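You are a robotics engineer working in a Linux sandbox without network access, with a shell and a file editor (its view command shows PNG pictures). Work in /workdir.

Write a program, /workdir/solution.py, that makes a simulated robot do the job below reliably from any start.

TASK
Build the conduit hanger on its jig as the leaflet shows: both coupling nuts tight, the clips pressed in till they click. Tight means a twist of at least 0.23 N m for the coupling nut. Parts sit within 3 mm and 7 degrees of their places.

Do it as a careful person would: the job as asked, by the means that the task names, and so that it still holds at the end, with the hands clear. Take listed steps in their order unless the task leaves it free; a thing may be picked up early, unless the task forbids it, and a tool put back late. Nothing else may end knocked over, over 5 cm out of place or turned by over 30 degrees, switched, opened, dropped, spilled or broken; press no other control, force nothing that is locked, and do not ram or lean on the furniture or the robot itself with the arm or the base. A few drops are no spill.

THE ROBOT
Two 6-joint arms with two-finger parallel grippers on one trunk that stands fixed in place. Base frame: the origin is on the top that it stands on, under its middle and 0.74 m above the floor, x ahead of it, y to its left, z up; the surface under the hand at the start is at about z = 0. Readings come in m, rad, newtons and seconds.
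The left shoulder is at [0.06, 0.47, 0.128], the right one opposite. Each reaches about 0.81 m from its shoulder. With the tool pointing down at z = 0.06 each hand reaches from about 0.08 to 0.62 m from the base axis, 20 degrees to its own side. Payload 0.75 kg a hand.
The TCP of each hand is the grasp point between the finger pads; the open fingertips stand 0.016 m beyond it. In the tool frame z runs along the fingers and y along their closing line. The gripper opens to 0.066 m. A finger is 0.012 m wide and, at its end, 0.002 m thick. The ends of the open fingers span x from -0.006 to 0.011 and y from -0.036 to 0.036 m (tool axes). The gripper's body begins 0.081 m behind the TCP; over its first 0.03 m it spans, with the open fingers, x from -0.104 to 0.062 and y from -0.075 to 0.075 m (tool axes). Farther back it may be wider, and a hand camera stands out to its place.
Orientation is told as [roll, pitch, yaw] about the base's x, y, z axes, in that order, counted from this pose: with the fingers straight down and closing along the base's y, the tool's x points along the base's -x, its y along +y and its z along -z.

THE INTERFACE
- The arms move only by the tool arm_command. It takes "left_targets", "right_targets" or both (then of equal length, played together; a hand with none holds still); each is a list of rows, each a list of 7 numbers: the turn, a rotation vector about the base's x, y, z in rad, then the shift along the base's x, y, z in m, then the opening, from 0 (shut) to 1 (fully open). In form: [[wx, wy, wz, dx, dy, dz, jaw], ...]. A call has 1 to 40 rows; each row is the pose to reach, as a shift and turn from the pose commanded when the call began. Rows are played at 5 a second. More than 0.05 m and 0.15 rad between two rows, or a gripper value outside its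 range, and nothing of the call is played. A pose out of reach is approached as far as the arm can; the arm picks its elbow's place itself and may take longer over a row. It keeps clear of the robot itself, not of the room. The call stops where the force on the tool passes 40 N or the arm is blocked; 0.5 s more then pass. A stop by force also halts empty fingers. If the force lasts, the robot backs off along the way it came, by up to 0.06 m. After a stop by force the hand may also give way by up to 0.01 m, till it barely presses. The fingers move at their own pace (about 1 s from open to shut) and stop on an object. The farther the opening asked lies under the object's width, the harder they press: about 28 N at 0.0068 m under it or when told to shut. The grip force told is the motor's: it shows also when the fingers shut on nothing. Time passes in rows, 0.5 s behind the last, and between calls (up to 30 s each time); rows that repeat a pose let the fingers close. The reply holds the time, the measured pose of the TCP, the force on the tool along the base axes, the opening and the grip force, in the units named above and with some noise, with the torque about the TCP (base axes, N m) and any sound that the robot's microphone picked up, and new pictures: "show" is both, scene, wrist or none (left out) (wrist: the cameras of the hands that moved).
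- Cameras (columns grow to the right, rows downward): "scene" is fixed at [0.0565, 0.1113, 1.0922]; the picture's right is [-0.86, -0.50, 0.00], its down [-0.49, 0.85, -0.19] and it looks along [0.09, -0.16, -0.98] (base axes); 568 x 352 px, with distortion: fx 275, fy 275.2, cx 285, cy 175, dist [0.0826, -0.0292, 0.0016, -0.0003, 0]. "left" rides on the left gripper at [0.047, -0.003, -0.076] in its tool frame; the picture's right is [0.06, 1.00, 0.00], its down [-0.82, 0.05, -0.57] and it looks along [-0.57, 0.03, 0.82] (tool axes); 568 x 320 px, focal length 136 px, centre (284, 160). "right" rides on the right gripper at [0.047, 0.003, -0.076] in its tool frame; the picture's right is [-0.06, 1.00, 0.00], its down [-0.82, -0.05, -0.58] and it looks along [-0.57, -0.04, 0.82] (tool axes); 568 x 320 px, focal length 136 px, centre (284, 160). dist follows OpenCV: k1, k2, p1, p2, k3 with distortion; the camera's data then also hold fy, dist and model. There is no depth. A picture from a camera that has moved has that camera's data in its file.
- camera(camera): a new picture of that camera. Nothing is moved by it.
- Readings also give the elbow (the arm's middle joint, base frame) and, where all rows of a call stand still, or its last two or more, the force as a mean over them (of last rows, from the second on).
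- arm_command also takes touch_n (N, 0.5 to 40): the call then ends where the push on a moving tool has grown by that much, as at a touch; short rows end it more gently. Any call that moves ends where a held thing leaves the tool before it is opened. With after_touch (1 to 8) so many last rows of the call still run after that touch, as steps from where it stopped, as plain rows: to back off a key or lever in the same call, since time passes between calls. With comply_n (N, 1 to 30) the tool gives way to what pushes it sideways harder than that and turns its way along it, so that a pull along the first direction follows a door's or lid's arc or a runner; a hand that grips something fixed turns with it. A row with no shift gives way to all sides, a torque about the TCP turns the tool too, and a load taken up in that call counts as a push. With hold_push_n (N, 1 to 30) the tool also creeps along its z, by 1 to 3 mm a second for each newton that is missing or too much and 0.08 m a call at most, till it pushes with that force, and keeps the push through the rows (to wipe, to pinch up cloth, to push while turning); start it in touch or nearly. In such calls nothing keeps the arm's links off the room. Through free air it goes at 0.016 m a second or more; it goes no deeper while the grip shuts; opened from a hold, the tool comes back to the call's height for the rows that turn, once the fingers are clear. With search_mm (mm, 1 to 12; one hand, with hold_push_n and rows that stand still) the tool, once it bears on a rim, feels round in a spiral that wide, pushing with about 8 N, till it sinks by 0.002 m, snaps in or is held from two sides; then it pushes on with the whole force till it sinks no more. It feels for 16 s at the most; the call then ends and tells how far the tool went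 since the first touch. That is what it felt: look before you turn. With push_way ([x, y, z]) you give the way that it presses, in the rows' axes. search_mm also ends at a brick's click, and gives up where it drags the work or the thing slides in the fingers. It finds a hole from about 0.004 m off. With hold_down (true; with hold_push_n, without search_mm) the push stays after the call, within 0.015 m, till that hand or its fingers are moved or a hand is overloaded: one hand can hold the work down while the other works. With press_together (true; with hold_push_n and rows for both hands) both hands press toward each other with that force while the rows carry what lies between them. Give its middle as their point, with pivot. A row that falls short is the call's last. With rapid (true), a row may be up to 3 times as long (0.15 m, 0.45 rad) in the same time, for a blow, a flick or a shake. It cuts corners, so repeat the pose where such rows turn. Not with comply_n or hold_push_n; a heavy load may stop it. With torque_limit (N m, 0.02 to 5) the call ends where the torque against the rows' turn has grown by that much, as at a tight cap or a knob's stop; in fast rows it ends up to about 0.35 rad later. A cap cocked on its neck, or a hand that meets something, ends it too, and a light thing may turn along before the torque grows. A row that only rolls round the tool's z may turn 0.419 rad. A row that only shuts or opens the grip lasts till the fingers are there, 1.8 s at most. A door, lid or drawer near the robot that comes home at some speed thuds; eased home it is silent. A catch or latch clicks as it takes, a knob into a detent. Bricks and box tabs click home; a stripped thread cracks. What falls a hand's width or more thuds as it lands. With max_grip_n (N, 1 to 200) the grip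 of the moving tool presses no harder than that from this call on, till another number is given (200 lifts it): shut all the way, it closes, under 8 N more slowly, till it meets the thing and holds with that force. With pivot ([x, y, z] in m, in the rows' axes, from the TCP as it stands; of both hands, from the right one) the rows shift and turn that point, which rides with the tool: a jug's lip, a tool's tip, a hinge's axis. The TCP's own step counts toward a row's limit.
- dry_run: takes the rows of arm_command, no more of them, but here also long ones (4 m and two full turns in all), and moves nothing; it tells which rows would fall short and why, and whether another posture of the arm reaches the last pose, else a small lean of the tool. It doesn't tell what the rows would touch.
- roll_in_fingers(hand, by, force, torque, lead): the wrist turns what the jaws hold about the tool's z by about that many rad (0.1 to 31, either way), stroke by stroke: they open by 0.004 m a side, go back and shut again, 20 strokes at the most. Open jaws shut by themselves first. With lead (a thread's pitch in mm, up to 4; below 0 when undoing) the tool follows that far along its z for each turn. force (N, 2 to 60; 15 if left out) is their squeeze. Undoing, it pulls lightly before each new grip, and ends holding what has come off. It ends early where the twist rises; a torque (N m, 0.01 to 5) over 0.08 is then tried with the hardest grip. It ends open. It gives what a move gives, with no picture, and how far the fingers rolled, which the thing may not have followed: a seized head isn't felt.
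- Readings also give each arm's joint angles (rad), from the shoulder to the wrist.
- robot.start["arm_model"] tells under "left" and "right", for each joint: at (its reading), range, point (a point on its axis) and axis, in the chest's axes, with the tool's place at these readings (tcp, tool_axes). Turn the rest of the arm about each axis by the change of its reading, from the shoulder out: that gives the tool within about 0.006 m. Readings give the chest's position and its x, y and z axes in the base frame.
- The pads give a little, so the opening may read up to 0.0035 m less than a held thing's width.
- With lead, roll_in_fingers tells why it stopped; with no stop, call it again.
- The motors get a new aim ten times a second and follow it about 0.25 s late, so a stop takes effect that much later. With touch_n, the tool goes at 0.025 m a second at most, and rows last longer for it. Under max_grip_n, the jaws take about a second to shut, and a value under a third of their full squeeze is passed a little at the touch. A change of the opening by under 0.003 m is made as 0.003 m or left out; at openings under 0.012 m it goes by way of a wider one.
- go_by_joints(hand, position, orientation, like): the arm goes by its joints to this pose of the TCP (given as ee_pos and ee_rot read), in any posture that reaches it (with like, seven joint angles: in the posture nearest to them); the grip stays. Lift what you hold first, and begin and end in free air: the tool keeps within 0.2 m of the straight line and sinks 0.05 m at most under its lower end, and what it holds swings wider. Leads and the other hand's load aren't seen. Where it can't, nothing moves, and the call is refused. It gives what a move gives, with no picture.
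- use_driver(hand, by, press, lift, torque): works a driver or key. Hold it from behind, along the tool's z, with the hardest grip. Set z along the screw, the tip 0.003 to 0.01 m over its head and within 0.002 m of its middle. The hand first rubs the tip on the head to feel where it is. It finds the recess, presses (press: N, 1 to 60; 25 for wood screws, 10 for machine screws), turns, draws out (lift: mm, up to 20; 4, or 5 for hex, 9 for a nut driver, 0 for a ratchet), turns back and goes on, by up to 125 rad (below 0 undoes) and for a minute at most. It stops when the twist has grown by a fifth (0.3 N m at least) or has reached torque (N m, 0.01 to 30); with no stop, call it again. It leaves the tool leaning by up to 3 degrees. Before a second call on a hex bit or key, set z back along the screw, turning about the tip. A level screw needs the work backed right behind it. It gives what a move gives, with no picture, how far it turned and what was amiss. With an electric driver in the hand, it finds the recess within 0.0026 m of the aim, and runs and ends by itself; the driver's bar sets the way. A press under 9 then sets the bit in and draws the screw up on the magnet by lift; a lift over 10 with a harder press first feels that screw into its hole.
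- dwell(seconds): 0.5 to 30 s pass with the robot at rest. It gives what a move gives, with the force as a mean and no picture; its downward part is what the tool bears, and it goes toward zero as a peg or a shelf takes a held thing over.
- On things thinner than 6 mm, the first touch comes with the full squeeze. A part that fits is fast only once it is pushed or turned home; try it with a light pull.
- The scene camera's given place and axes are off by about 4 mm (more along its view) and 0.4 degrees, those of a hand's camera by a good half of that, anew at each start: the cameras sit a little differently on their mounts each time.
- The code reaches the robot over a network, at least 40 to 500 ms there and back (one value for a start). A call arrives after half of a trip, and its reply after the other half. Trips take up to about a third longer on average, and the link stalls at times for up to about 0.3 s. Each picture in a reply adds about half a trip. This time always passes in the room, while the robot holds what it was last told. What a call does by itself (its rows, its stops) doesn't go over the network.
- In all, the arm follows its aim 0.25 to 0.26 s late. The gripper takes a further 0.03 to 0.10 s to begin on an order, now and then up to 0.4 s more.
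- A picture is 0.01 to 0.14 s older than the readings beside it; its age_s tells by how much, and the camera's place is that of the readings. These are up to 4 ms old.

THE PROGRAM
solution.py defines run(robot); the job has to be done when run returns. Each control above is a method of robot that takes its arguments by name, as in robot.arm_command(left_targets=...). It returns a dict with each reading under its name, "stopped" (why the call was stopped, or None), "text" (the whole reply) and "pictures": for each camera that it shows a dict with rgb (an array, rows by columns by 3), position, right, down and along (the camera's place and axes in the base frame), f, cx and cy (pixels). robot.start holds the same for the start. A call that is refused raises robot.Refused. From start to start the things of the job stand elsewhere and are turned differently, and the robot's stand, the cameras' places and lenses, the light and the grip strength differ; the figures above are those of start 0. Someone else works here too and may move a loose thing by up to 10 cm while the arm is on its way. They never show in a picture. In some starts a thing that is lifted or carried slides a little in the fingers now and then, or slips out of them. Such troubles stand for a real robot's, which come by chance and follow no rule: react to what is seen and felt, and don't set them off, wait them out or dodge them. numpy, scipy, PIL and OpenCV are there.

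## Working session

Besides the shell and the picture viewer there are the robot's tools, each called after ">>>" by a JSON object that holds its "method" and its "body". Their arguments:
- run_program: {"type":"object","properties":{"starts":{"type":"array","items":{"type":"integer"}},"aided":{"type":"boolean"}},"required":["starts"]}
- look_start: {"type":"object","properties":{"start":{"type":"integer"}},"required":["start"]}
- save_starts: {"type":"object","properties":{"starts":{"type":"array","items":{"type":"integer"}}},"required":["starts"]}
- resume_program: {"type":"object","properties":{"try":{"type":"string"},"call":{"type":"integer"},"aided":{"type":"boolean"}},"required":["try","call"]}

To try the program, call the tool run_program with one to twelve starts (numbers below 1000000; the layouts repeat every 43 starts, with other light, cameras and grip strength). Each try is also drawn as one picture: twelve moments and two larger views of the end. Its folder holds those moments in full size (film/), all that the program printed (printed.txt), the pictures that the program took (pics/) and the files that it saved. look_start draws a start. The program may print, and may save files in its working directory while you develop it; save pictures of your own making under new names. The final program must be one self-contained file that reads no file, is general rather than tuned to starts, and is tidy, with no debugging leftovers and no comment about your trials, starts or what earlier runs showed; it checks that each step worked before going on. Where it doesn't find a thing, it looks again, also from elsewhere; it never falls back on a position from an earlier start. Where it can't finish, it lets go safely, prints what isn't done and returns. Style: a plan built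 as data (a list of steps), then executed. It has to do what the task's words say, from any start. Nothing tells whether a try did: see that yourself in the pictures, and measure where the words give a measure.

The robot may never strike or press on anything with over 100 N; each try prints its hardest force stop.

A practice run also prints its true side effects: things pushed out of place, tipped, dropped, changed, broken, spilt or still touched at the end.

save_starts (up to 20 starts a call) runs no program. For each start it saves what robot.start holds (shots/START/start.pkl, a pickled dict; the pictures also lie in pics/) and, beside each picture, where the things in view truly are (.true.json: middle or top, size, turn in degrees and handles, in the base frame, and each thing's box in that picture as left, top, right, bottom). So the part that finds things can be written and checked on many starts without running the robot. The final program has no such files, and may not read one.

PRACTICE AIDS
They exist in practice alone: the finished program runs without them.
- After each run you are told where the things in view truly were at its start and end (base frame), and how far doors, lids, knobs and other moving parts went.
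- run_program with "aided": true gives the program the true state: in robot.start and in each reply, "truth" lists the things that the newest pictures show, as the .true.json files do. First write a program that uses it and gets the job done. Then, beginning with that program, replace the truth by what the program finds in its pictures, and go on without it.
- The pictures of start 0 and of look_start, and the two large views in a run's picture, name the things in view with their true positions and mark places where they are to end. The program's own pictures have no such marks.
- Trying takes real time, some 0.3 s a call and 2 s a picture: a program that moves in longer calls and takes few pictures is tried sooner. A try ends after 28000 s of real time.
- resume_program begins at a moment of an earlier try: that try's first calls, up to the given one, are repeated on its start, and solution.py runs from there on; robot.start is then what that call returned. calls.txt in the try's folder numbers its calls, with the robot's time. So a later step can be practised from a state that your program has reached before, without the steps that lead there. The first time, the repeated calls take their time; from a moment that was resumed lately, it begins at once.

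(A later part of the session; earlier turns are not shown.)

>>> {"method": "run_program", "body": {"starts": [78,79,80,81,82,83,84,68,72,73,74,85], "aided": true}}

```text
start 78: the program ran to its end; ended at 1442 s after 597 calls; force stops 0; side effects: none; picture: runs/028_start78/film.png
truly, at the start (base frame, m): slotted strut middle [0.436, -0.066, 0.011], turned -85.0 degrees; hex bolt middle [0.347, -0.037, 0.024], turned -115.0 degrees; square washer middle [0.386, 0.213, 0.017], turned -61.0 degrees; saddle washer middle [0.325, 0.381, 0.008], turned 10.0 degrees; hex bolt middle [0.117, 0.072, 0.024], turned 55.0 degrees; square washer middle [0.421, 0.15, 0.017], turned -61.0 degrees; saddle washer middle [0.212, 0.296, 0.008], turned -178.0 degrees; coupling nut middle [0.286, -0.438, 0.009], turned -124.0 degrees; coupling nut middle [0.348, -0.087, 0.009], turned -36.0 degrees; small conduit clip middle [0.166, -0.165, 0.011], turned -62.0 degrees; large conduit clip middle [0.23, -0.363, 0.011], turned -21.0 degrees; large conduit clip middle [0.405, -0.454, 0.011], turned 45.0 degrees; small conduit clip middle [0.226, -0.258, 0.011], turned 8.0 degrees; washer holder middle [0.403, 0.181, 0.007], turned -61.0 degrees; clip holder middle [0.35, -0.35, 0.008], turned -90.0 degrees; conduit hanger leaflet middle [0.642, -0.088, 0.133], turned -89.0 degrees
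truly, at the end (base frame, m): slotted strut middle [0.28, -0.05, 0.041], turned 90.0 degrees; square washer middle [0.28, -0.175, 0.027], turned -1.0 degrees; saddle washer middle [0.28, -0.175, 0.049], turned 90.0 degrees; saddle washer middle [0.28, 0.075, 0.049], turned 90.0 degrees; coupling nut middle [0.28, -0.175, 0.072], turned -160.0 degrees; coupling nut middle [0.28, 0.075, 0.072], turned -37.0 degrees; small conduit clip middle [0.28, 0.025, 0.061], turned -90.0 degrees; large conduit clip middle [0.28, -0.025, 0.064], turned 90.0 degrees; large conduit clip middle [0.28, -0.075, 0.064], turned 90.0 degrees; small conduit clip middle [0.28, -0.125, 0.061], turned 90.0 degrees; clip holder middle [0.35, -0.35, 0.008], turned -90.0 degrees; spanner middle [0.492, -0.349, 0.005], turned -92.0 degrees; washer holder middle [0.403, 0.181, 0.007], turned -61.0 degrees
The hanger is built.
end call 597 t 1442 cpu 167 MB 196

start 79: the program ran to its end; ended at 1560 s after 634 calls; force stops 0; side effects: none; picture: runs/028_start79/film.png
truly, at the start (base frame, m): slotted strut middle [0.345, -0.05, 0.011], turned -90.0 degrees; hex bolt middle [0.248, 0.161, 0.024], turned -114.0 degrees; square washer middle [0.314, 0.334, 0.017], turned -112.0 degrees; saddle washer middle [0.42, 0.338, 0.008], turned -73.0 degrees; hex bolt middle [0.125, 0.023, 0.024], turned -64.0 degrees; square washer middle [0.287, 0.267, 0.017], turned -112.0 degrees; saddle washer middle [0.495, 0.205, 0.008], turned -93.0 degrees; coupling nut middle [0.14, -0.294, 0.009], turned 150.0 degrees; coupling nut middle [0.296, -0.038, 0.009], turned 87.0 degrees; small conduit clip middle [0.399, -0.33, 0.015], turned 79.0 degrees; large conduit clip middle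 [0.407, 0.009, 0.011], turned 130.0 degrees; large conduit clip middle [0.081, -0.198, 0.011], turned 149.0 degrees; small conduit clip middle [0.042, -0.315, 0.011], turned -76.0 degrees; clip holder middle [0.3, -0.35, 0.008], turned -90.0 degrees; spanner middle [0.387, -0.393, 0.005], turned -81.0 degrees; washer holder middle [0.3, 0.3, 0.007], turned -112.0 degrees
truly, at the end (base frame, m): slotted strut middle [0.23, -0.05, 0.041], turned -90.0 degrees; square washer middle [0.23, -0.175, 0.027], turned -90.0 degrees; saddle washer middle [0.229, -0.175, 0.049], turned -90.0 degrees; saddle washer middle [0.23, 0.074, 0.049], turned 90.0 degrees; coupling nut middle [0.23, -0.175, 0.072], turned -29.0 degrees; coupling nut middle [0.23, 0.075, 0.072], turned -34.0 degrees; small conduit clip middle [0.23, -0.125, 0.061], turned 89.0 degrees; large conduit clip middle [0.23, -0.025, 0.064], turned -90.0 degrees; large conduit clip middle [0.23, -0.075, 0.064], turned 90.0 degrees; small conduit clip middle [0.23, 0.025, 0.061], turned -90.0 degrees; clip holder middle [0.3, -0.35, 0.008], turned -90.0 degrees; spanner middle [0.387, -0.394, 0.005], turned -81.0 degrees; washer holder middle [0.3, 0.3, 0.007], turned -112.0 degrees
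The hanger is built.
end call 634 t 1560 cpu 186 MB 190

start 80: the program ran to its end; ended at 1521 s after 589 calls; force stops 0; side effects: none; picture: runs/028_start80/film.png
truly, at the start (base frame, m): slotted strut middle [0.42, 0.215, 0.011], turned -87.0 degrees; hex bolt middle [0.293, 0.426, 0.024], turned 94.0 degrees; square washer middle [0.393, 0.482, 0.017], turned -89.0 degrees; saddle washer middle [0.503, 0.375, 0.008], turned -3.0 degrees; hex bolt middle [0.179, 0.271, 0.024], turned -133.0 degrees; square washer middle [0.394, 0.41, 0.017], turned -89.0 degrees; saddle washer middle [0.313, 0.528, 0.008], turned -179.0 degrees; coupling nut middle [0.408, -0.299, 0.009], turned -119.0 degrees; coupling nut middle [0.117, -0.177, 0.009], turned -131.0 degrees; small conduit clip middle [0.179, 0.184, 0.011], turned -85.0 degrees; large conduit clip middle [0.245, -0.18, 0.011], turned 172.0 degrees; large conduit clip middle [0.142, 0.029, 0.011], turned 24.0 degrees; small conduit clip middle [0.156, -0.298, 0.011], turned 170.0 degrees; washer holder middle [0.393, 0.446, 0.007], turned -89.0 degrees; clip holder middle [0.35, -0.15, 0.008], turned -90.0 degrees; spanner middle [0.436, -0.103, 0.005], turned -91.0 degrees
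truly, at the end (base frame, m): slotted strut middle [0.28, 0.15, 0.041], turned 90.0 degrees; square washer middle [0.28, 0.025, 0.027], turned 179.0 degrees; saddle washer middle [0.281, 0.275, 0.049], turned -90.0 degrees; saddle washer middle [0.28, 0.025, 0.049], turned -90.0 degrees; coupling nut middle [0.28, 0.025, 0.072], turned -27.0 degrees; coupling nut middle [0.28, 0.275, 0.072], turned -134.0 degrees; small conduit clip middle [0.281, 0.225, 0.061], turned -90.0 degrees; large conduit clip middle [0.28, 0.125, 0.064], turned 90.0 degrees; large conduit clip middle [0.28, 0.175, 0.064], turned -90.0 degrees; small conduit clip middle [0.28, 0.075, 0.061], turned -90.0 degrees; washer holder middle [0.394, 0.446, 0.007], turned -89.0 degrees; clip holder middle [0.35, -0.15, 0.008], turned -90.0 degrees
The hanger is built.
end call 589 t 1521 cpu 170 MB 191

start 81: the program ran to its end; ended at 1430 s after 607 calls; force stops 0; side effects: none; picture: runs/028_start81/film.png
truly, at the start (base frame, m): slotted strut middle [0.425, 0.007, 0.011], turned -76.0 degrees; hex bolt middle [0.202, 0.137, 0.024], turned -70.0 degrees; square washer middle [0.45, 0.295, 0.017], turned -103.0 degrees; saddle washer middle [0.22, 0.358, 0.008], turned 102.0 degrees; hex bolt middle [0.186, 0.089, 0.024], turned 66.0 degrees; square washer middle [0.434, 0.225, 0.017], turned -103.0 degrees; saddle washer middle [0.311, 0.23, 0.008], turned -91.0 degrees; coupling nut middle [0.476, -0.181, 0.009], turned 128.0 degrees; coupling nut middle [0.074, -0.267, 0.009], turned 156.0 degrees; small conduit clip middle [0.267, -0.405, 0.011], turned 38.0 degrees; large conduit clip middle [0.45, -0.502, 0.011], turned -127.0 degrees; large conduit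 clip middle [0.404, -0.213, 0.011], turned -30.0 degrees; small conduit clip middle [0.151, -0.151, 0.011], turned -100.0 degrees; clip holder middle [0.365, -0.323, 0.008], turned -101.0 degrees; washer holder middle [0.442, 0.26, 0.007], turned -103.0 degrees; conduit hanger leaflet middle [0.638, 0.042, 0.133], turned -84.0 degrees
truly, at the end (base frame, m): slotted strut middle [0.28, -0.05, 0.041], turned -90.0 degrees; square washer middle [0.281, -0.175, 0.027], turned -90.0 degrees; saddle washer middle [0.28, -0.175, 0.049], turned -91.0 degrees; saddle washer middle [0.281, 0.075, 0.049], turned 90.0 degrees; coupling nut middle [0.28, 0.075, 0.072], turned -153.0 degrees; coupling nut middle [0.28, -0.175, 0.072], turned 27.0 degrees; small conduit clip middle [0.28, -0.125, 0.061], turned -90.0 degrees; large conduit clip middle [0.28, -0.075, 0.064], turned 90.0 degrees; large conduit clip middle [0.28, -0.025, 0.064], turned 90.0 degrees; small conduit clip middle [0.28, 0.025, 0.061], turned -90.0 degrees; clip holder middle [0.365, -0.323, 0.008], turned -101.0 degrees; spanner middle [0.503, -0.335, 0.005], turned -72.0 degrees; washer holder middle [0.442, 0.26, 0.007], turned -103.0 degrees
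The hanger is built.
end call 607 t 1430 cpu 167 MB 196

start 82: the program ran to its end; ended at 1476 s after 558 calls; force stops 0; side effects: none; picture: runs/028_start82/film.png
truly, at the start (base frame, m): slotted strut middle [0.401, 0.043, 0.011], turned -73.0 degrees; hex bolt middle [0.145, 0.086, 0.024], turned -157.0 degrees; square washer middle [0.362, 0.363, 0.017], turned -119.0 degrees; saddle washer middle [0.54, 0.386, 0.008], turned -100.0 degrees; hex bolt middle [0.261, 0.437, 0.024], turned -173.0 degrees; square washer middle [0.327, 0.3, 0.017], turned -119.0 degrees; saddle washer middle [0.094, 0.231, 0.008], turned 39.0 degrees; coupling nut middle [0.249, -0.303, 0.009], turned -12.0 degrees; coupling nut middle [0.106, -0.265, 0.009], turned -170.0 degrees; small conduit clip middle [0.188, -0.313, 0.011], turned 155.0 degrees; large conduit clip middle [0.173, -0.148, 0.011], turned -142.0 degrees; large conduit clip middle [0.402, -0.371, 0.015], turned 8.0 degrees; small conduit clip middle [0.426, -0.305, 0.018], turned -18.0 degrees; clip holder middle [0.35, -0.25, 0.008], turned -90.0 degrees; washer holder middle [0.345, 0.332, 0.007], turned -119.0 degrees; spanner middle [0.453, -0.287, 0.005], turned -101.0 degrees
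truly, at the end (base frame, m): slotted strut middle [0.28, 0.051, 0.041], turned -90.0 degrees; square washer middle [0.28, -0.075, 0.027], turned 89.0 degrees; saddle washer middle [0.279, -0.075, 0.049], turned -90.0 degrees; hex bolt middle [0.28, -0.075, 0.042], turned -35.0 degrees; saddle washer middle [0.28, 0.175, 0.049], turned -90.0 degrees; coupling nut middle [0.28, -0.075, 0.072], turned 150.0 degrees; coupling nut middle [0.28, 0.175, 0.072], turned -23.0 degrees; small conduit clip middle [0.28, 0.126, 0.061], turned -90.0 degrees; large conduit clip middle [0.28, 0.076, 0.064], turned -90.0 degrees; large conduit clip middle [0.279, 0.026, 0.064], turned -90.0 degrees; small conduit clip middle [0.279, -0.024, 0.061], turned 90.0 degrees; washer holder middle [0.345, 0.332, 0.007], turned -119.0 degrees; clip holder middle [0.35, -0.25, 0.008], turned -90.0 degrees; spanner middle [0.453, -0.287, 0.005], turned -101.0 degrees
The hanger is built.
end call 558 t 1476 cpu 189 MB 194

start 83: the program ran to its end; ended at 1557 s after 612 calls; force stops 0; side effects: none; picture: runs/028_start83/film.png
truly, at the start (base frame, m): slotted strut middle [0.408, 0.0, 0.011], turned -93.0 degrees; hex bolt middle [0.184, 0.152, 0.024], turned 71.0 degrees; square washer middle [0.361, 0.274, 0.017], turned -74.0 degrees; saddle washer middle [0.308, 0.411, 0.008], turned -31.0 degrees; hex bolt middle [0.249, 0.444, 0.024], turned -41.0 degrees; square washer middle [0.381, 0.205, 0.017], turned -74.0 degrees; saddle washer middle [0.061, 0.184, 0.008], turned 141.0 degrees; coupling nut middle [0.203, -0.386, 0.009], turned -129.0 degrees; coupling nut middle [0.201, -0.314, 0.009], turned 101.0 degrees; small conduit clip middle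 [0.467, -0.245, 0.011], turned -84.0 degrees; large conduit clip middle [0.191, 0.001, 0.011], turned -138.0 degrees; large conduit clip middle [0.284, -0.262, 0.011], turned -10.0 degrees; small conduit clip middle [0.347, 0.068, 0.011], turned -7.0 degrees; washer holder middle [0.371, 0.239, 0.007], turned -74.0 degrees; conduit hanger leaflet middle [0.616, -0.05, 0.133], turned -92.0 degrees; clip holder middle [0.35, -0.3, 0.008], turned -90.0 degrees
truly, at the end (base frame, m): slotted strut middle [0.28, 0.0, 0.041], turned -90.0 degrees; square washer middle [0.28, -0.125, 0.027], turned 180.0 degrees; saddle washer middle [0.28, -0.126, 0.049], turned 90.0 degrees; saddle washer middle [0.28, 0.125, 0.049], turned 90.0 degrees; coupling nut middle [0.28, -0.125, 0.072], turned -95.0 degrees; coupling nut middle [0.28, 0.125, 0.072], turned 28.0 degrees; small conduit clip middle [0.28, -0.075, 0.061], turned -90.0 degrees; large conduit clip middle [0.28, 0.025, 0.064], turned 90.0 degrees; large conduit clip middle [0.28, -0.025, 0.064], turned 90.0 degrees; small conduit clip middle [0.281, 0.075, 0.061], turned -90.0 degrees; clip holder middle [0.35, -0.3, 0.008], turned -90.0 degrees; spanner middle [0.422, -0.326, 0.005], turned -82.0 degrees; washer holder middle [0.371, 0.239, 0.007], turned -74.0 degrees
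The hanger is built.
end call 612 t 1557 cpu 182 MB 190

start 84: the program ran to its end; ended at 1461 s after 576 calls; force stops 0; side effects: none; picture: runs/028_start84/film.png
truly, at the start (base frame, m): slotted strut middle [0.412, -0.023, 0.011], turned 78.0 degrees; hex bolt middle [0.191, 0.194, 0.024], turned -114.0 degrees; square washer middle [0.338, 0.267, 0.017], turned -85.0 degrees; saddle washer middle [0.407, 0.352, 0.008], turned 172.0 degrees; hex bolt middle [0.224, 0.337, 0.024], turned -23.0 degrees; square washer middle [0.344, 0.195, 0.017], turned -85.0 degrees; saddle washer middle [0.104, 0.206, 0.008], turned -39.0 degrees; coupling nut middle [0.413, -0.51, 0.009], turned 85.0 degrees; coupling nut middle [0.264, -0.302, 0.009], turned 125.0 degrees; small conduit clip middle [0.414, -0.294, 0.011], turned -47.0 degrees; large conduit clip middle [0.07, -0.077, 0.011], turned -120.0 degrees; large conduit clip middle [0.55, -0.341, 0.011], turned -35.0 degrees; small conduit clip middle [0.185, -0.21, 0.011], turned 56.0 degrees; washer holder middle [0.341, 0.231, 0.007], turned -85.0 degrees; clip holder middle [0.35, -0.35, 0.008], turned -90.0 degrees; spanner middle [0.489, -0.302, 0.005], turned -89.0 degrees
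truly, at the end (base frame, m): slotted strut middle [0.28, -0.05, 0.041], turned 90.0 degrees; square washer middle [0.28, -0.175, 0.027], turned -1.0 degrees; saddle washer middle [0.28, -0.175, 0.049], turned -90.0 degrees; saddle washer middle [0.28, 0.075, 0.049], turned 89.0 degrees; coupling nut middle [0.28, -0.175, 0.072], turned 139.0 degrees; coupling nut middle [0.28, 0.075, 0.072], turned -91.0 degrees; small conduit clip middle [0.28, -0.125, 0.061], turned -90.0 degrees; large conduit clip middle [0.28, -0.025, 0.064], turned 90.0 degrees; large conduit clip middle [0.28, -0.075, 0.064], turned 90.0 degrees; small conduit clip middle [0.281, 0.025, 0.061], turned -90.0 degrees; clip holder middle [0.35, -0.35, 0.008], turned -90.0 degrees; washer holder middle [0.341, 0.231, 0.007], turned -85.0 degrees; spanner middle [0.489, -0.302, 0.005], turned -89.0 degrees
The hanger is built.
end call 576 t 1461 cpu 170 MB 192

start 68: the program ran to its end; ended at 1558 s after 656 calls; force stops 0; side effects: none; picture: runs/028_start68/film.png
truly, at the start (base frame, m): slotted strut middle [0.388, 0.074, 0.011], turned -89.0 degrees; hex bolt middle [0.344, 0.445, 0.024], turned 97.0 degrees; square washer middle [0.403, 0.346, 0.017], turned -82.0 degrees; saddle washer middle [0.063, 0.116, 0.008], turned -159.0 degrees; hex bolt middle [0.133, 0.178, 0.024], turned -43.0 degrees; square washer middle [0.413, 0.274, 0.017], turned -82.0 degrees; saddle washer middle [0.246, 0.333, 0.008], turned -19.0 degrees; coupling nut middle [0.199, -0.147, 0.009], turned -28.0 degrees; coupling nut middle [0.284, -0.212, 0.009], turned 157.0 degrees; small conduit clip middle [0.142, -0.264, 0.011], turned -92.0 degrees; large conduit clip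 middle [0.463, 0.083, 0.011], turned 73.0 degrees; large conduit clip middle [0.446, -0.339, 0.018], turned 86.0 degrees; small conduit clip middle [0.425, -0.257, 0.014], turned -171.0 degrees; clip holder middle [0.35, -0.25, 0.008], turned -90.0 degrees; spanner middle [0.452, -0.266, 0.005], turned -92.0 degrees; washer holder middle [0.408, 0.31, 0.007], turned -82.0 degrees
truly, at the end (base frame, m): slotted strut middle [0.28, 0.049, 0.041], turned 90.0 degrees; hex bolt middle [0.28, -0.075, 0.042], turned 145.0 degrees; square washer middle [0.28, -0.075, 0.027], turned -90.0 degrees; saddle washer middle [0.28, -0.075, 0.049], turned -90.0 degrees; saddle washer middle [0.28, 0.174, 0.049], turned -91.0 degrees; coupling nut middle [0.28, 0.175, 0.072], turned 42.0 degrees; coupling nut middle [0.28, -0.075, 0.072], turned -147.0 degrees; small conduit clip middle [0.28, -0.026, 0.061], turned 89.0 degrees; large conduit clip middle [0.28, 0.074, 0.064], turned -90.0 degrees; large conduit clip middle [0.28, 0.024, 0.064], turned 90.0 degrees; small conduit clip middle [0.28, 0.124, 0.061], turned -90.0 degrees; washer holder middle [0.408, 0.31, 0.007], turned -82.0 degrees; clip holder middle [0.35, -0.25, 0.008], turned -90.0 degrees; spanner middle [0.452, -0.266, 0.005], turned -92.0 degrees
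The hanger is built.
end call 656 t 1558 cpu 176 MB 193

start 72: the program ran to its end; ended at 1499 s after 618 calls; force stops 0; side effects: none; picture: runs/028_start72/film.png
truly, at the start (base frame, m): slotted strut middle [0.379, 0.014, 0.011], turned -94.0 degrees; hex bolt middle [0.14, 0.254, 0.024], turned 131.0 degrees; square washer middle [0.337, 0.327, 0.017], turned -89.0 degrees; saddle washer middle [0.197, 0.142, 0.008], turned -52.0 degrees; hex bolt middle [0.214, 0.312, 0.024], turned -95.0 degrees; square washer middle [0.338, 0.255, 0.017], turned -89.0 degrees; saddle washer middle [0.148, 0.351, 0.008], turned -43.0 degrees; coupling nut middle [0.166, -0.053, 0.009], turned -45.0 degrees; coupling nut middle [0.129, -0.186, 0.009], turned -65.0 degrees; small conduit clip middle [0.406, -0.363, 0.011], turned 11.0 degrees; large conduit clip middle [0.234, -0.349, 0.011], turned 177.0 degrees; large conduit clip middle [0.4, -0.291, 0.011], turned -145.0 degrees; small conduit clip middle [0.474, -0.104, 0.011], turned 3.0 degrees; washer holder middle [0.338, 0.291, 0.007], turned -89.0 degrees; conduit hanger leaflet middle [0.632, -0.118, 0.133], turned -98.0 degrees; clip holder middle [0.35, -0.35, 0.008], turned -90.0 degrees
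truly, at the end (base frame, m): slotted strut middle [0.28, -0.05, 0.041], turned -90.0 degrees; square washer middle [0.279, -0.175, 0.027], turned -90.0 degrees; saddle washer middle [0.281, 0.075, 0.049], turned -90.0 degrees; saddle washer middle [0.279, -0.175, 0.049], turned 90.0 degrees; coupling nut middle [0.28, 0.075, 0.072], turned 32.0 degrees; coupling nut middle [0.28, -0.175, 0.072], turned -42.0 degrees; small conduit clip middle [0.28, -0.125, 0.061], turned -90.0 degrees; large conduit clip middle [0.28, -0.075, 0.064], turned -90.0 degrees; large conduit clip middle [0.28, -0.025, 0.064], turned -90.0 degrees; small conduit clip middle [0.281, 0.025, 0.061], turned -90.0 degrees; clip holder middle [0.35, -0.35, 0.008], turned -90.0 degrees; spanner middle [0.435, -0.378, 0.005], turned -99.0 degrees; washer holder middle [0.338, 0.291, 0.007], turned -89.0 degrees
The hanger is built.
end call 618 t 1498 cpu 174 MB 192

start 73: the program ran to its end; ended at 1388 s after 567 calls; force stops 0; side effects: none; picture: runs/028_start73/film.png
truly, at the start (base frame, m): slotted strut middle [0.41, 0.064, 0.011], turned -102.0 degrees; hex bolt middle [0.271, 0.451, 0.024], turned -129.0 degrees; square washer middle [0.353, 0.343, 0.017], turned -79.0 degrees; saddle washer middle [0.226, 0.386, 0.008], turned -160.0 degrees; hex bolt middle [0.118, 0.005, 0.024], turned 9.0 degrees; square washer middle [0.367, 0.273, 0.017], turned -79.0 degrees; saddle washer middle [0.113, 0.187, 0.008], turned 22.0 degrees; coupling nut middle [0.358, -0.411, 0.009], turned 66.0 degrees; coupling nut middle [0.169, -0.22, 0.009], turned -42.0 degrees; small conduit clip middle [0.265, -0.164, 0.015], turned 73.0 degrees; large conduit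 clip middle [0.451, -0.199, 0.016], turned -178.0 degrees; large conduit clip middle [0.183, -0.095, 0.011], turned 5.0 degrees; small conduit clip middle [0.186, -0.299, 0.011], turned 10.0 degrees; clip holder middle [0.35, -0.25, 0.008], turned -90.0 degrees; spanner middle [0.496, -0.25, 0.005], turned -60.0 degrees; washer holder middle [0.36, 0.308, 0.007], turned -79.0 degrees
truly, at the end (base frame, m): slotted strut middle [0.28, 0.049, 0.041], turned 90.0 degrees; hex bolt middle [0.28, -0.075, 0.042], turned 25.0 degrees; square washer middle [0.28, -0.075, 0.027], turned 89.0 degrees; saddle washer middle [0.28, -0.076, 0.049], turned -90.0 degrees; saddle washer middle [0.28, 0.174, 0.049], turned -90.0 degrees; coupling nut middle [0.28, -0.075, 0.072], turned 149.0 degrees; coupling nut middle [0.28, 0.175, 0.072], turned -145.0 degrees; small conduit clip middle [0.28, 0.124, 0.061], turned -90.0 degrees; large conduit clip middle [0.28, 0.024, 0.064], turned 90.0 degrees; large conduit clip middle [0.28, 0.074, 0.064], turned -90.0 degrees; small conduit clip middle [0.28, -0.026, 0.061], turned 89.0 degrees; washer holder middle [0.36, 0.308, 0.007], turned -79.0 degrees; clip holder middle [0.35, -0.25, 0.008], turned -90.0 degrees; spanner middle [0.496, -0.25, 0.005], turned -60.0 degrees
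The hanger is built.
end call 567 t 1388 cpu 182 MB 192

start 74: the program ran to its end; ended at 1627 s after 631 calls; force stops 0; side effects: none; picture: runs/028_start74/film.png
truly, at the start (base frame, m): slotted strut middle [0.37, -0.014, 0.011], turned -92.0 degrees; hex bolt middle [0.421, 0.231, 0.024], turned 14.0 degrees; square washer middle [0.303, 0.284, 0.017], turned -66.0 degrees; saddle washer middle [0.458, 0.173, 0.008], turned -95.0 degrees; hex bolt middle [0.404, 0.388, 0.024], turned -142.0 degrees; square washer middle [0.332, 0.219, 0.017], turned -66.0 degrees; saddle washer middle [0.451, 0.022, 0.008], turned -126.0 degrees; coupling nut middle [0.443, -0.069, 0.009], turned 168.0 degrees; coupling nut middle [0.328, -0.56, 0.009], turned 128.0 degrees; small conduit clip middle [0.379, -0.204, 0.011], turned -91.0 degrees; large conduit clip middle [0.098, -0.013, 0.011], turned -104.0 degrees; large conduit clip middle [0.202, -0.309, 0.011], turned -131.0 degrees; small conduit clip middle [0.438, -0.264, 0.019], turned -22.0 degrees; washer holder middle [0.317, 0.251, 0.007], turned -66.0 degrees; clip holder middle [0.35, -0.35, 0.008], turned -90.0 degrees; spanner middle [0.437, -0.328, 0.005], turned -90.0 degrees
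truly, at the end (base frame, m): slotted strut middle [0.28, -0.049, 0.041], turned 90.0 degrees; square washer middle [0.28, -0.175, 0.027], turned 180.0 degrees; saddle washer middle [0.28, -0.175, 0.049], turned -90.0 degrees; saddle washer middle [0.28, 0.075, 0.049], turned -90.0 degrees; coupling nut middle [0.28, 0.075, 0.072], turned 92.0 degrees; coupling nut middle [0.28, -0.175, 0.072], turned -154.0 degrees; small conduit clip middle [0.28, 0.026, 0.061], turned -90.0 degrees; large conduit clip middle [0.28, -0.024, 0.064], turned 90.0 degrees; large conduit clip middle [0.28, -0.074, 0.064], turned -90.0 degrees; small conduit clip middle [0.28, -0.124, 0.061], turned -90.0 degrees; clip holder middle [0.35, -0.35, 0.008], turned -90.0 degrees; spanner middle [0.437, -0.328, 0.005], turned -90.0 degrees; washer holder middle [0.317, 0.252, 0.007], turned -66.0 degrees
The hanger is built.
end call 631 t 1627 cpu 174 MB 192

start 85: the program ran to its end; ended at 1481 s after 624 calls; force stops 0; side effects: none; picture: runs/028_start85/film.png
truly, at the start (base frame, m): slotted strut middle [0.43, 0.147, 0.011], turned -73.0 degrees; hex bolt middle [0.572, 0.475, 0.024], turned 158.0 degrees; square washer middle [0.368, 0.485, 0.017], turned -75.0 degrees; saddle washer middle [0.185, 0.26, 0.008], turned -83.0 degrees; hex bolt middle [0.225, 0.422, 0.024], turned 77.0 degrees; square washer middle [0.387, 0.415, 0.017], turned -75.0 degrees; saddle washer middle [0.23, 0.486, 0.008], turned 44.0 degrees; coupling nut middle [0.269, -0.105, 0.009], turned 128.0 degrees; coupling nut middle [0.336, 0.052, 0.009], turned 3.0 degrees; small conduit clip middle [0.206, -0.221, 0.011], turned 12.0 degrees; large conduit clip middle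 [0.188, -0.124, 0.011], turned -156.0 degrees; large conduit clip middle [0.484, -0.094, 0.011], turned -40.0 degrees; small conduit clip middle [0.136, -0.261, 0.011], turned 157.0 degrees; washer holder middle [0.378, 0.45, 0.007], turned -75.0 degrees; spanner middle [0.447, -0.178, 0.005], turned -89.0 degrees; clip holder middle [0.35, -0.15, 0.008], turned -90.0 degrees
truly, at the end (base frame, m): slotted strut middle [0.28, 0.15, 0.041], turned 90.0 degrees; square washer middle [0.28, 0.026, 0.027], turned 180.0 degrees; saddle washer middle [0.28, 0.275, 0.049], turned -90.0 degrees; square washer middle [0.28, 0.276, 0.027], turned 89.0 degrees; saddle washer middle [0.279, 0.025, 0.049], turned 90.0 degrees; coupling nut middle [0.28, 0.025, 0.072], turned -146.0 degrees; coupling nut middle [0.28, 0.275, 0.072], turned 107.0 degrees; small conduit clip middle [0.28, 0.225, 0.061], turned -90.0 degrees; large conduit clip middle [0.28, 0.175, 0.064], turned -90.0 degrees; large conduit clip middle [0.28, 0.125, 0.064], turned 90.0 degrees; small conduit clip middle [0.28, 0.075, 0.061], turned 90.0 degrees; washer holder middle [0.378, 0.45, 0.007], turned -75.0 degrees; clip holder middle [0.35, -0.15, 0.008], turned -90.0 degrees; spanner middle [0.447, -0.178, 0.005], turned -89.0 degrees
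The hanger is built.
end call 624 t 1481 cpu 164 MB 188
```

```bash
cd /workdir; python summ.py 028 | cut -c1-220 | uniq -f1
```

```text
028_start68 BUILT N 29 ['end call 656 t 1558 cpu 176 MB 193'] aside0
   0:L 0:L 1:Lx2 2:L 3:L 4:L 5:L 6:L 7:RLL[35.0 0.38] 8:RR[35.0 0.42] 9:RL 10:LL 11:RL 12:RRRx3
   0@41 T it does not sit in its place.
028_start72 BUILT N 33 ['end call 618 t 1498 cpu 174 MB 192'] aside0
   0:L 1:Lx2 2:L 3:L 4:R 5:L 6:L 7:RLL[35.0 0.39] 8:RR[34.9 0.41] 9:LL 10:RLRx2 11:RLR 12:RR
028_start73 BUILT N 26 ['end call 567 t 1388 cpu 182 MB 192'] aside0
   0:L 1:L 2:L 3:L 4:L 5:(s0.08) 5:L 6:L 7:RL[35.0 0.38] 8:RR[35.0 0.35] 9:RL 10:RL 11:RL(s0.72) 12:RRRx3
   5@160 T no saddle washer lies where one was seen.
028_start74 BUILT N 29 ['end call 631 t 1627 cpu 174 MB 192'] aside0
   0:L 1:L 2:L 3:L 4:R 5:R 6:L 7:RLL 7:L[35.0 0.38] 8:RR[35.0 0.39] 9:RL 10:LRLx2 11:RRR 12:RR
   7@213 T the fingers did not close well on the coupling nut.
028_start78 BUILT N 29 ['end call 597 t 1442 cpu 167 MB 196'] aside0
   0:L 1:R 2:L 3:L 4:R 5:L 6:L 7:RL[35.0 0.37] 8:RR[35.1 0.35] 9:RL 10:RRR 11:RR 12:RR
028_start79 BUILT N 27 ['end call 634 t 1560 cpu 186 MB 190'] aside0
   0:L 1:R 2:L 3:L 4:R 5:L 6:L 7:RLL[35.0 0.35] 8:RRx2[35.0 0.42] 9:RL 10:RR 11:RLR 12:RRR
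028_start80 BUILT N 33 ['end call 589 t 1521 cpu 170 MB 191'] aside0
   0:L 1:Lx9 2:L 3:L 4:L 5:L 6:L 6:L 7:RL[35.0 0.40] 8:RR[35.0 0.41] 9:LL 10:RL 11:LL 12:RR
   6@234 {#241 stopped in row 7 (left hand): the held thing left the tool; the commanded pose is now the measured one}
   6@234 T stopped in row 7 (left hand): the held thing left the tool; the commanded pose is now the measured one.
028_start81 BUILT N 33 ['end call 607 t 1430 cpu 167 MB 196'] aside0
   0:L 1:Lx9 2:L 3:L 4:L 5:L 6:L 7:RL[34.8 0.37] 8:RR[35.0 0.36] 9:RLR 10:RR 11:RR 12:RR
028_start82 BUILT N 33 ['end call 558 t 1476 cpu 189 MB 194'] aside0
   0:L 1:L 2:L 3:L 4:L 4:R 5:L 6:L 7:RL[35.1 0.40] 8:RR[35.0 0.42] 9:RLx3 10:RL 11:RR 12:RL 12:(s0.02) 12: 12:L
   4@137 {#144 stopped in row 4 (left hand): the held thing left the tool; the commanded pose is now the measured one}
   4@137 T stopped in row 4 (left hand): the held thing left the tool; the commanded pose is now the measured one.
   12@509 T the small clip has moved.
   12@526 T no small clip lies where one was seen.
028_start83 BUILT N 25 ['end call 612 t 1557 cpu 182 MB 190'] aside0
   0:L 1:L 2:L 3:L 4:L 5:L 6:L 6:Lx2 7:RLL[35.1 0.33] 8:RR[35.1 0.33] 9:LL 10:RRL 11:RR 12:RR
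   6@193 {#199 stopped in row 3 (left hand): the held thing left the tool; the commanded pose is now the measured one}
   6@193 {#200 stopped in row 1 (left hand): the held thing left the tool; the commanded pose is now the measured one}
   6@193 T stopped in row 3 (left hand): the held thing left the tool; the commanded pose is now the measured one.
028_start84 BUILT N 31 ['end call 576 t 1461 cpu 170 MB 192'] aside0
   0:L 1:L 2:L 3:L 4:R 5:L 6:L 7:RL[35.0 0.37] 8:RR[35.1 0.40] 9:RRR 10:RLR 11:RR 12:RR
028_start85 BUILT N 24 ['end call 624 t 1481 cpu 164 MB 188'] aside0
   0:L 1:Lx2 2:L 3:L 4:L 5:L 6:L 7:LLL[35.0 0.31] 8:RR[35.0 0.33] 9:RL 10:RL 11:RR 12:RRx3
```

View /workdir/runs/028_start82/film.png

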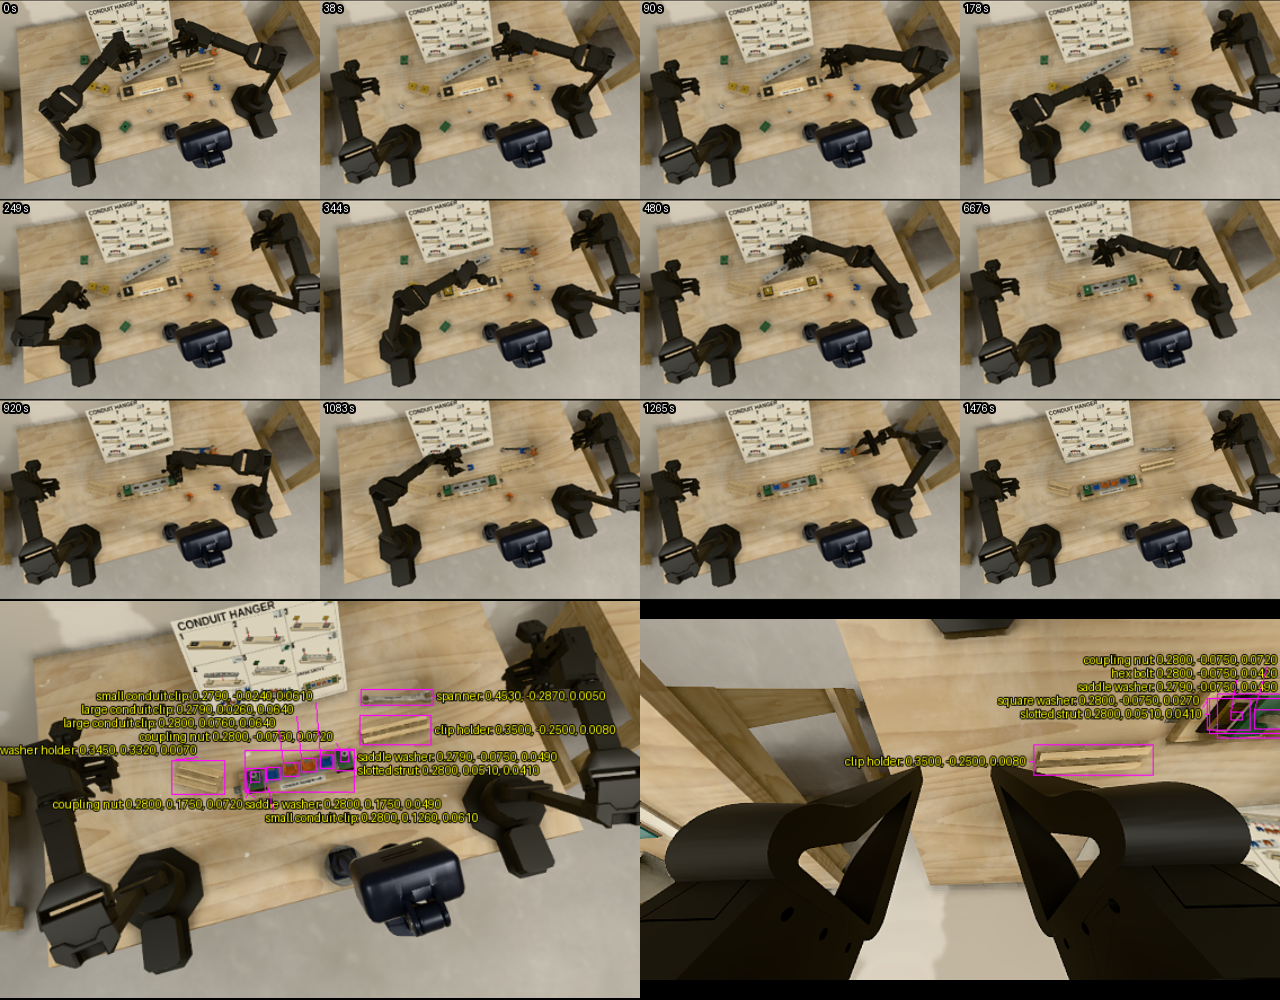

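```bash
cd /workdir; for s in 80 81; do echo "--- $s"; awk '/== step 0/,/== step 2/' runs/028_start$s/notes.txt | cut -c1-260; done; echo; awk '/== step 0/,/== step 2/' runs/028_start68/notes.txt | cut -c1-260
```

```text
--- 80
== step 0 bolt call 41 t 141 cpu 71
 study bolt rest 0 1.30 [67 68 68] [0.9 2.2 -16 -0.1 0.0 -0.1] [178 271 23] [-0.2 0.2 -0.1]
   truth [179 271  24] -133.0 0 mine [178 271 24]
 take left pitch -0 w 10 final 0.43 74 [9.0 0.5 0.1 -0.2] a1.7 short [-0.0 0.6 0.2] push 1 gap 8.2 N 33
  held 0.57 0.57 0.59 #0 41 [1.1 -14 0.5 -0.7 0.0 -0.4] seat 0.43 223 [0.1 -0.0 -0.0 -0.2]
  held 0.50 0.49 0.55 #0 42 [-1.5 -8.7 0.9 -0.6 0.1 -0.4] seat 0.43 218 [0.0 0.1 0.1 -0.1]
h0.4 lower -0.3 aimed -3.0 push 2>19 [1.1 0.5 -0.5]
   truth [280 275  42] -31.0 0 mine [280 275 42]
  sits 0.76 0.76 138 [1.2 4.3 -4.3 0.3 0.0 -0.4]

== step 1 bolt call 60 t 220 cpu 76
 study bolt rest 0 1.35 [64 61 61] [-0.1 0.6 -4.3 -0.0 0.0 -0.1] [292 427 24] [0.3 0.1 -0.1]
   truth [293 426  24] 94.0 0 mine [292 427 24]
 take left pitch -0 w 10 final 0.53 70 [4.8 -0.4 -0.3 -0.2] short [-0.5 -0.0 0.3] push 1 gap 8.2 N 33
  held 0.61 0.61 0.66 #0 40 [4.5 -12 -0.6 -0.7 -0.1 -0.3] seat 0.51 229 [0.1 -0.2 -0.1 -0.1]
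  held 0.55 0.57 0.60 #0 41 [4.3 -13 -0.3 -0.7 -0.1 -0.3] seat 0.43 216 [-0.1 -0.3 0.2 -0.3]
h0.7 h0.6 lower 4.2 aimed 2.2 push 1>10 [-0.7 0.3 -0.1]
  held 0.58 0.58 0.63 #0 39 [3.6 -12 -0.1 -0.6 -0.1 -0.3] seat 0.42 219 [0.1 -0.1 -0.0 -0.4]
h0.6 lower 4.7 aimed 2.0 push 1>10 [1.0 0.6 -0.3]
  held 0.53 0.54 0.58 #0 41 [3.8 -11 -0.1 -0.6 -0.0 -0.3] seat 0.44 218 [0.1 -0.0 -0.2 -0.6]
h1.0 h0.5 lower 4.4 aimed 1.7 push 0>8 [2.2 0.1 0.7]
  held 0.56 0.58 0.63 #0 40 [4.8 -15 -0.5 -0.8 -0.1 -0.3] seat 0.43 217 [0.2 -0.1 -0.0 -0.6]
h0.8 h1.0 h0.4 lower 4.3 aimed 0.7 push 1>16 [-1.2 -0.6 -0.8]
  held 0.53 0.59 0.62 #0 41 [3.9 -17 -0.3 -0.9 -0.0 -0.3] seat 0.44 211 [0.3 -0.0 0.1 -0.5]
h1.2 h0.8 h1.0 h0.7 lower 4.7 aimed -0.4 push 1>14 [2.0 1.4 0.1]
  held 0.59 0.60 0.63 #0 39 [5.1 -15 -0.3 -0.8 -0.1 -0.2] seat 0.41 221 [0.1 0.0 -0.1 -0.6]
h0.3 lower 4.0 aimed 0.4 push 1>14 [2.0 -0.9 0.4]
  held 0.52 0.54 0.57 #0 42 [3.6 -14 0.2 -0.8 0.0 -0.2] seat 0.44 205 [0.4 -0.1 -0.1 -0.7]
h0.5 lower 4.4 aimed -0.1 push 1>15 [-3.9 0.7 -1.6]
  held 0.51 0.51 0.59 #0 38 [5.2 -19 -0.6 -1.0 -0.1 -0.2] seat 0.43 214 [1.0 0.0 -0.0 -0.6]
h0.3 lower 4.8 aimed -0.6 push 2>14 [0.5 0.9 1.0]
  held 0.49 0.52 0.58 #0 40 [5.1 -18 -0.6 -1.0 -0.1 -0.2] seat 0.44 216 [0.3 -0.2 -0.3 -0.5]
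h1.0 h0.6 h0.7 lower -0.1 aimed -3.2 push 1>14 [4.0 -1.2 -0.9]
   truth [280  25  42] -88.0 0 mine [280 25 42]
  sits 0.67 0.69 126 [-1.3 5.0 12 0.1 0.2 -0.2]

== step 2 square washer call 133 t 371 cpu 84
--- 81
== step 0 bolt call 41 t 142 cpu 74
 study bolt rest 0 1.42 [66 68 68] [-0.1 2.6 9.5 -0.0 0.0 0.0] [187 89 24] [0.1 -1.5 -0.2]
   truth [186  89  24] 66.0 0 mine [187 89 24]
 take left pitch -0 w 10 final 0.47 78 [-17 -0.2 -0.7 -0.2] short [-0.1 -1.3 0.4] push 2 gap 8.2 N 33
  held 0.53 0.53 0.56 #0 45 [-1.8 -2.6 0.1 -0.6 -0.2 -0.4] seat 0.53 245 [0.3 0.2 -0.1 -0.2]
  held 0.48 0.51 0.51 #0 45 [-1.4 6.3 0.1 -0.4 -0.2 -0.3] seat 0.45 229 [0.4 0.5 0.0 -0.0]
h0.6 h2.1 h1.7 h0.4 lower 3.1 aimed -1.0 push 2>9 [-0.5 0.1 -0.1]
   truth [280  75  42] -152.0 0 mine [281 75 42]
  sits 0.59 0.58 138 [-3.3 3.2 -5.9 -0.4 -0.0 -0.4]

== step 1 bolt call 61 t 221 cpu 79
 study bolt rest 0 1.42 [67 68 68] [-0.9 2.3 -9.3 -0.1 -0.0 -0.0] [203 138 24] [0.9 0.4 -0.1]
   truth [202 137  24] -70.0 0 mine [203 138 24]
 take left pitch 37 w 10 final 0.65 86 [-2.3 -0.8 0.3 -0.1] short [-0.2 -0.6 0.8] push 1 gap 8.2 N 33
  held 0.36 0.36 0.45 #0 81 [0.9 -3.3 -1.1 1.2 0.1 -0.1] seat 0.37 383 [0.5 -0.3 -0.1 -0.8]
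  held 0.47 0.44 0.51 #0 71 [1.3 17 -2.5 1.5 -0.2 -1.0] seat 0.35 373 [0.5 -0.3 -0.4 -0.6]
h0.7 h0.2 lower 5.9 aimed 2.2 push 0>8 [-3.8 0.6 0.2]
  held 0.43 0.42 0.52 #0 81 [2.3 -0.8 -4.4 1.5 -0.2 -0.1] seat 0.34 372 [0.6 -0.4 -0.4 -0.7]
h1.5 h0.4 lower 5.1 aimed 0.4 push 2>12 [-0.5 1.1 -1.1]
  held 0.48 0.45 0.54 #0 78 [0.3 26 -2.4 2.0 -0.1 -0.4] seat 0.34 382 [0.8 -0.5 -0.5 -0.7]
h0.6 h0.7 h0.7 lower 6.1 aimed -7.9 push 2>10 [-4.1 0.3 -4.5]
  held 0.45 0.46 0.50 #0 71 [4.0 12 -6.6 1.7 -0.3 -0.0] seat 0.35 366 [1.4 -0.2 -0.3 -1.0]
h1.0 h1.1 h1.0 h0.8 lower 5.0 aimed 0.5 push 2>10 [-1.6 -0.2 -1.7]
  held 0.44 0.42 0.51 #0 76 [3.9 12 -7.3 1.8 -0.3 -0.5] seat 0.35 349 [0.9 -0.4 -0.6 -0.8]
h0.3 lower 6.6 aimed -4.5 push 1>10 [-7.8 0.9 -3.6]
  held 0.43 0.46 0.53 #0 77 [4.0 14 -6.2 1.9 -0.4 -0.5] seat 0.35 372 [1.8 0.0 -0.5 -0.8]
h1.0 h1.1 h0.4 lower 6.0 aimed 1.3 push 2>11 [-0.8 -0.0 -1.6]
  held 0.44 0.48 0.45 #0 76 [2.7 30 -3.8 2.5 -0.2 -1.1] seat 0.34 372 [1.1 -0.4 -0.2 -0.9]
h1.3 h1.0 h1.6 h1.0 h1.1 h1.0 lower 4.9 aimed -4.3 push 1>11 [-3.3 0.7 -1.3]
  held 0.43 0.48 0.49 #0 80 [3.3 3.0 -5.2 2.0 -0.3 0.0] seat 0.36 343 [2.2 -0.1 -0.5 -0.9]
h0.2 lower 5.8 aimed -6.9 push 2>11 [1.0 2.1 -1.4]
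  held 0.46 0.48 0.40 #0 81 [-1.4 25 -0.6 2.6 0.0 0.2] seat 0.37 370 [2.0 -0.2 -0.5 -1.1]
h0.5 lower 0.1 aimed -6.9 push 2>7 [-4.9 -0.1 -2.4]
   truth [ 280 -175   42] -29.0 0 mine [279 -175 41]
  sits 0.45 0.47 149 [3.7 2.0 1.7 0.7 -0.4 0.1]

== step 2 square washer call 150 t 381 cpu 88

== step 0 bolt call 41 t 139 cpu 76
 study bolt rest 0 1.51 [79 80 80] [0.0 2.0 -3.2 -0.0 0.0 0.0] [133 178 24] [0.5 0.1 -0.1]
   truth [133 178  24] -43.0 0 mine [133 178 24]
 take left pitch -15 w 10 final 0.70 55 [2.9 0.2 0.1 -0.1] short [0.3 -0.3 -0.3] push 3 gap 8.3 N 29
  held 0.49 0.49 0.51 #0 26 [-1.1 -4.7 0.0 0.2 0.1 0.2] seat 0.67 161 [0.6 0.1 -0.3 0.1]
  held 0.50 0.50 0.43 #0 26 [0.5 -0.1 0.2 0.3 0.0 0.2] seat 0.66 183 [-0.0 0.1 -0.0 -0.2]
h1.3 h1.2 h1.2 h0.5 lower 3.2 aimed 0.3 push 1>15 [-2.8 0.1 0.0]
   truth [280 175  47] 165.0 0 mine [280 175 42]
  sits 0.56 0.65 145 [-4.7 1.8 103 -0.3 0.0 4.1]
Trouble with the bolt at -125 mm: it does not sit in its place.

== step 0 bolt call 61 t 218 cpu 81
 study bolt rest 0 1.36 [74 76 76] [0.6 -1.5 -37 0.1 -0.0 0.5] [280 175 45] [-0.1 -0.0 3.2]
   truth [280 175  47] 165.0 0 mine [280 175 45]
 take left pitch 0 w 10 final 0.81 71 [7.5 -0.0 0.2 0.1] short [-0.8 -0.2 0.7] push 2 gap 8.3 N 29
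  held 0.61 0.61 0.71 #0 40 [-0.1 -6.3 -0.7 -0.7 -0.0 -0.9] seat 0.65 220 [0.1 -0.0 0.1 -0.1]
  held 0.62 0.64 0.72 #0 41 [1.2 -6.8 -0.9 -0.8 -0.0 -0.6] seat 0.64 224 [-0.3 0.0 0.2 -0.1]
h0.5 lower -1.4 aimed -3.7 push 2>14 [5.5 0.1 -0.7]
   truth [280 175  42] 89.0 0 mine [280 175 42]
  sits 0.75 0.75 148 [1.1 -1.0 -7.5 -0.4 -0.3 -0.4]

== step 1 bolt call 79 t 257 cpu 85
 study bolt rest 0 1.24 [60 59 59] [0.7 -1.0 2.8 0.0 0.0 -0.1] [344 444 23] [0.5 0.1 -0.5]
   truth [344 445  24] 97.0 0 mine [344 444 24]
 take left pitch -15 w 10 final 0.73 56 [-9.7 0.0 0.1 0.0] short [0.2 -0.3 0.4] push 1 gap 8.3 N 28
  held 0.75 0.75 0.77 #0 24 [-1.0 -12 -0.0 -0.8 -0.0 -0.2] seat 0.70 137 [-0.1 -0.0 0.3 0.0]
  held 0.51 0.52 0.54 #0 24 [0.5 11 0.2 -0.7 0.0 -0.3] seat 0.66 171 [0.0 0.2 0.0 -0.0]
h3.3 h2.0 h0.7 lower 4.9 aimed 2.1 push 2>11 [-3.2 0.4 -0.8]
  held 0.66 0.61 0.68 #0 22 [-0.1 -13 0.0 -0.9 -0.0 -0.6] seat 0.66 158 [0.1 0.3 0.1 -0.0]
h1.2 h0.6 lower 0.3 aimed -3.7 push 0>10 [3.4 0.0 -0.8]
   truth [280 -75  42] 154.0 0 mine [280 -75 42]
  sits 0.70 0.71 124 [0.1 3.8 7.5 -0.3 0.0 -0.1]

== step 2 square washer call 106 t 316 cpu 91
```

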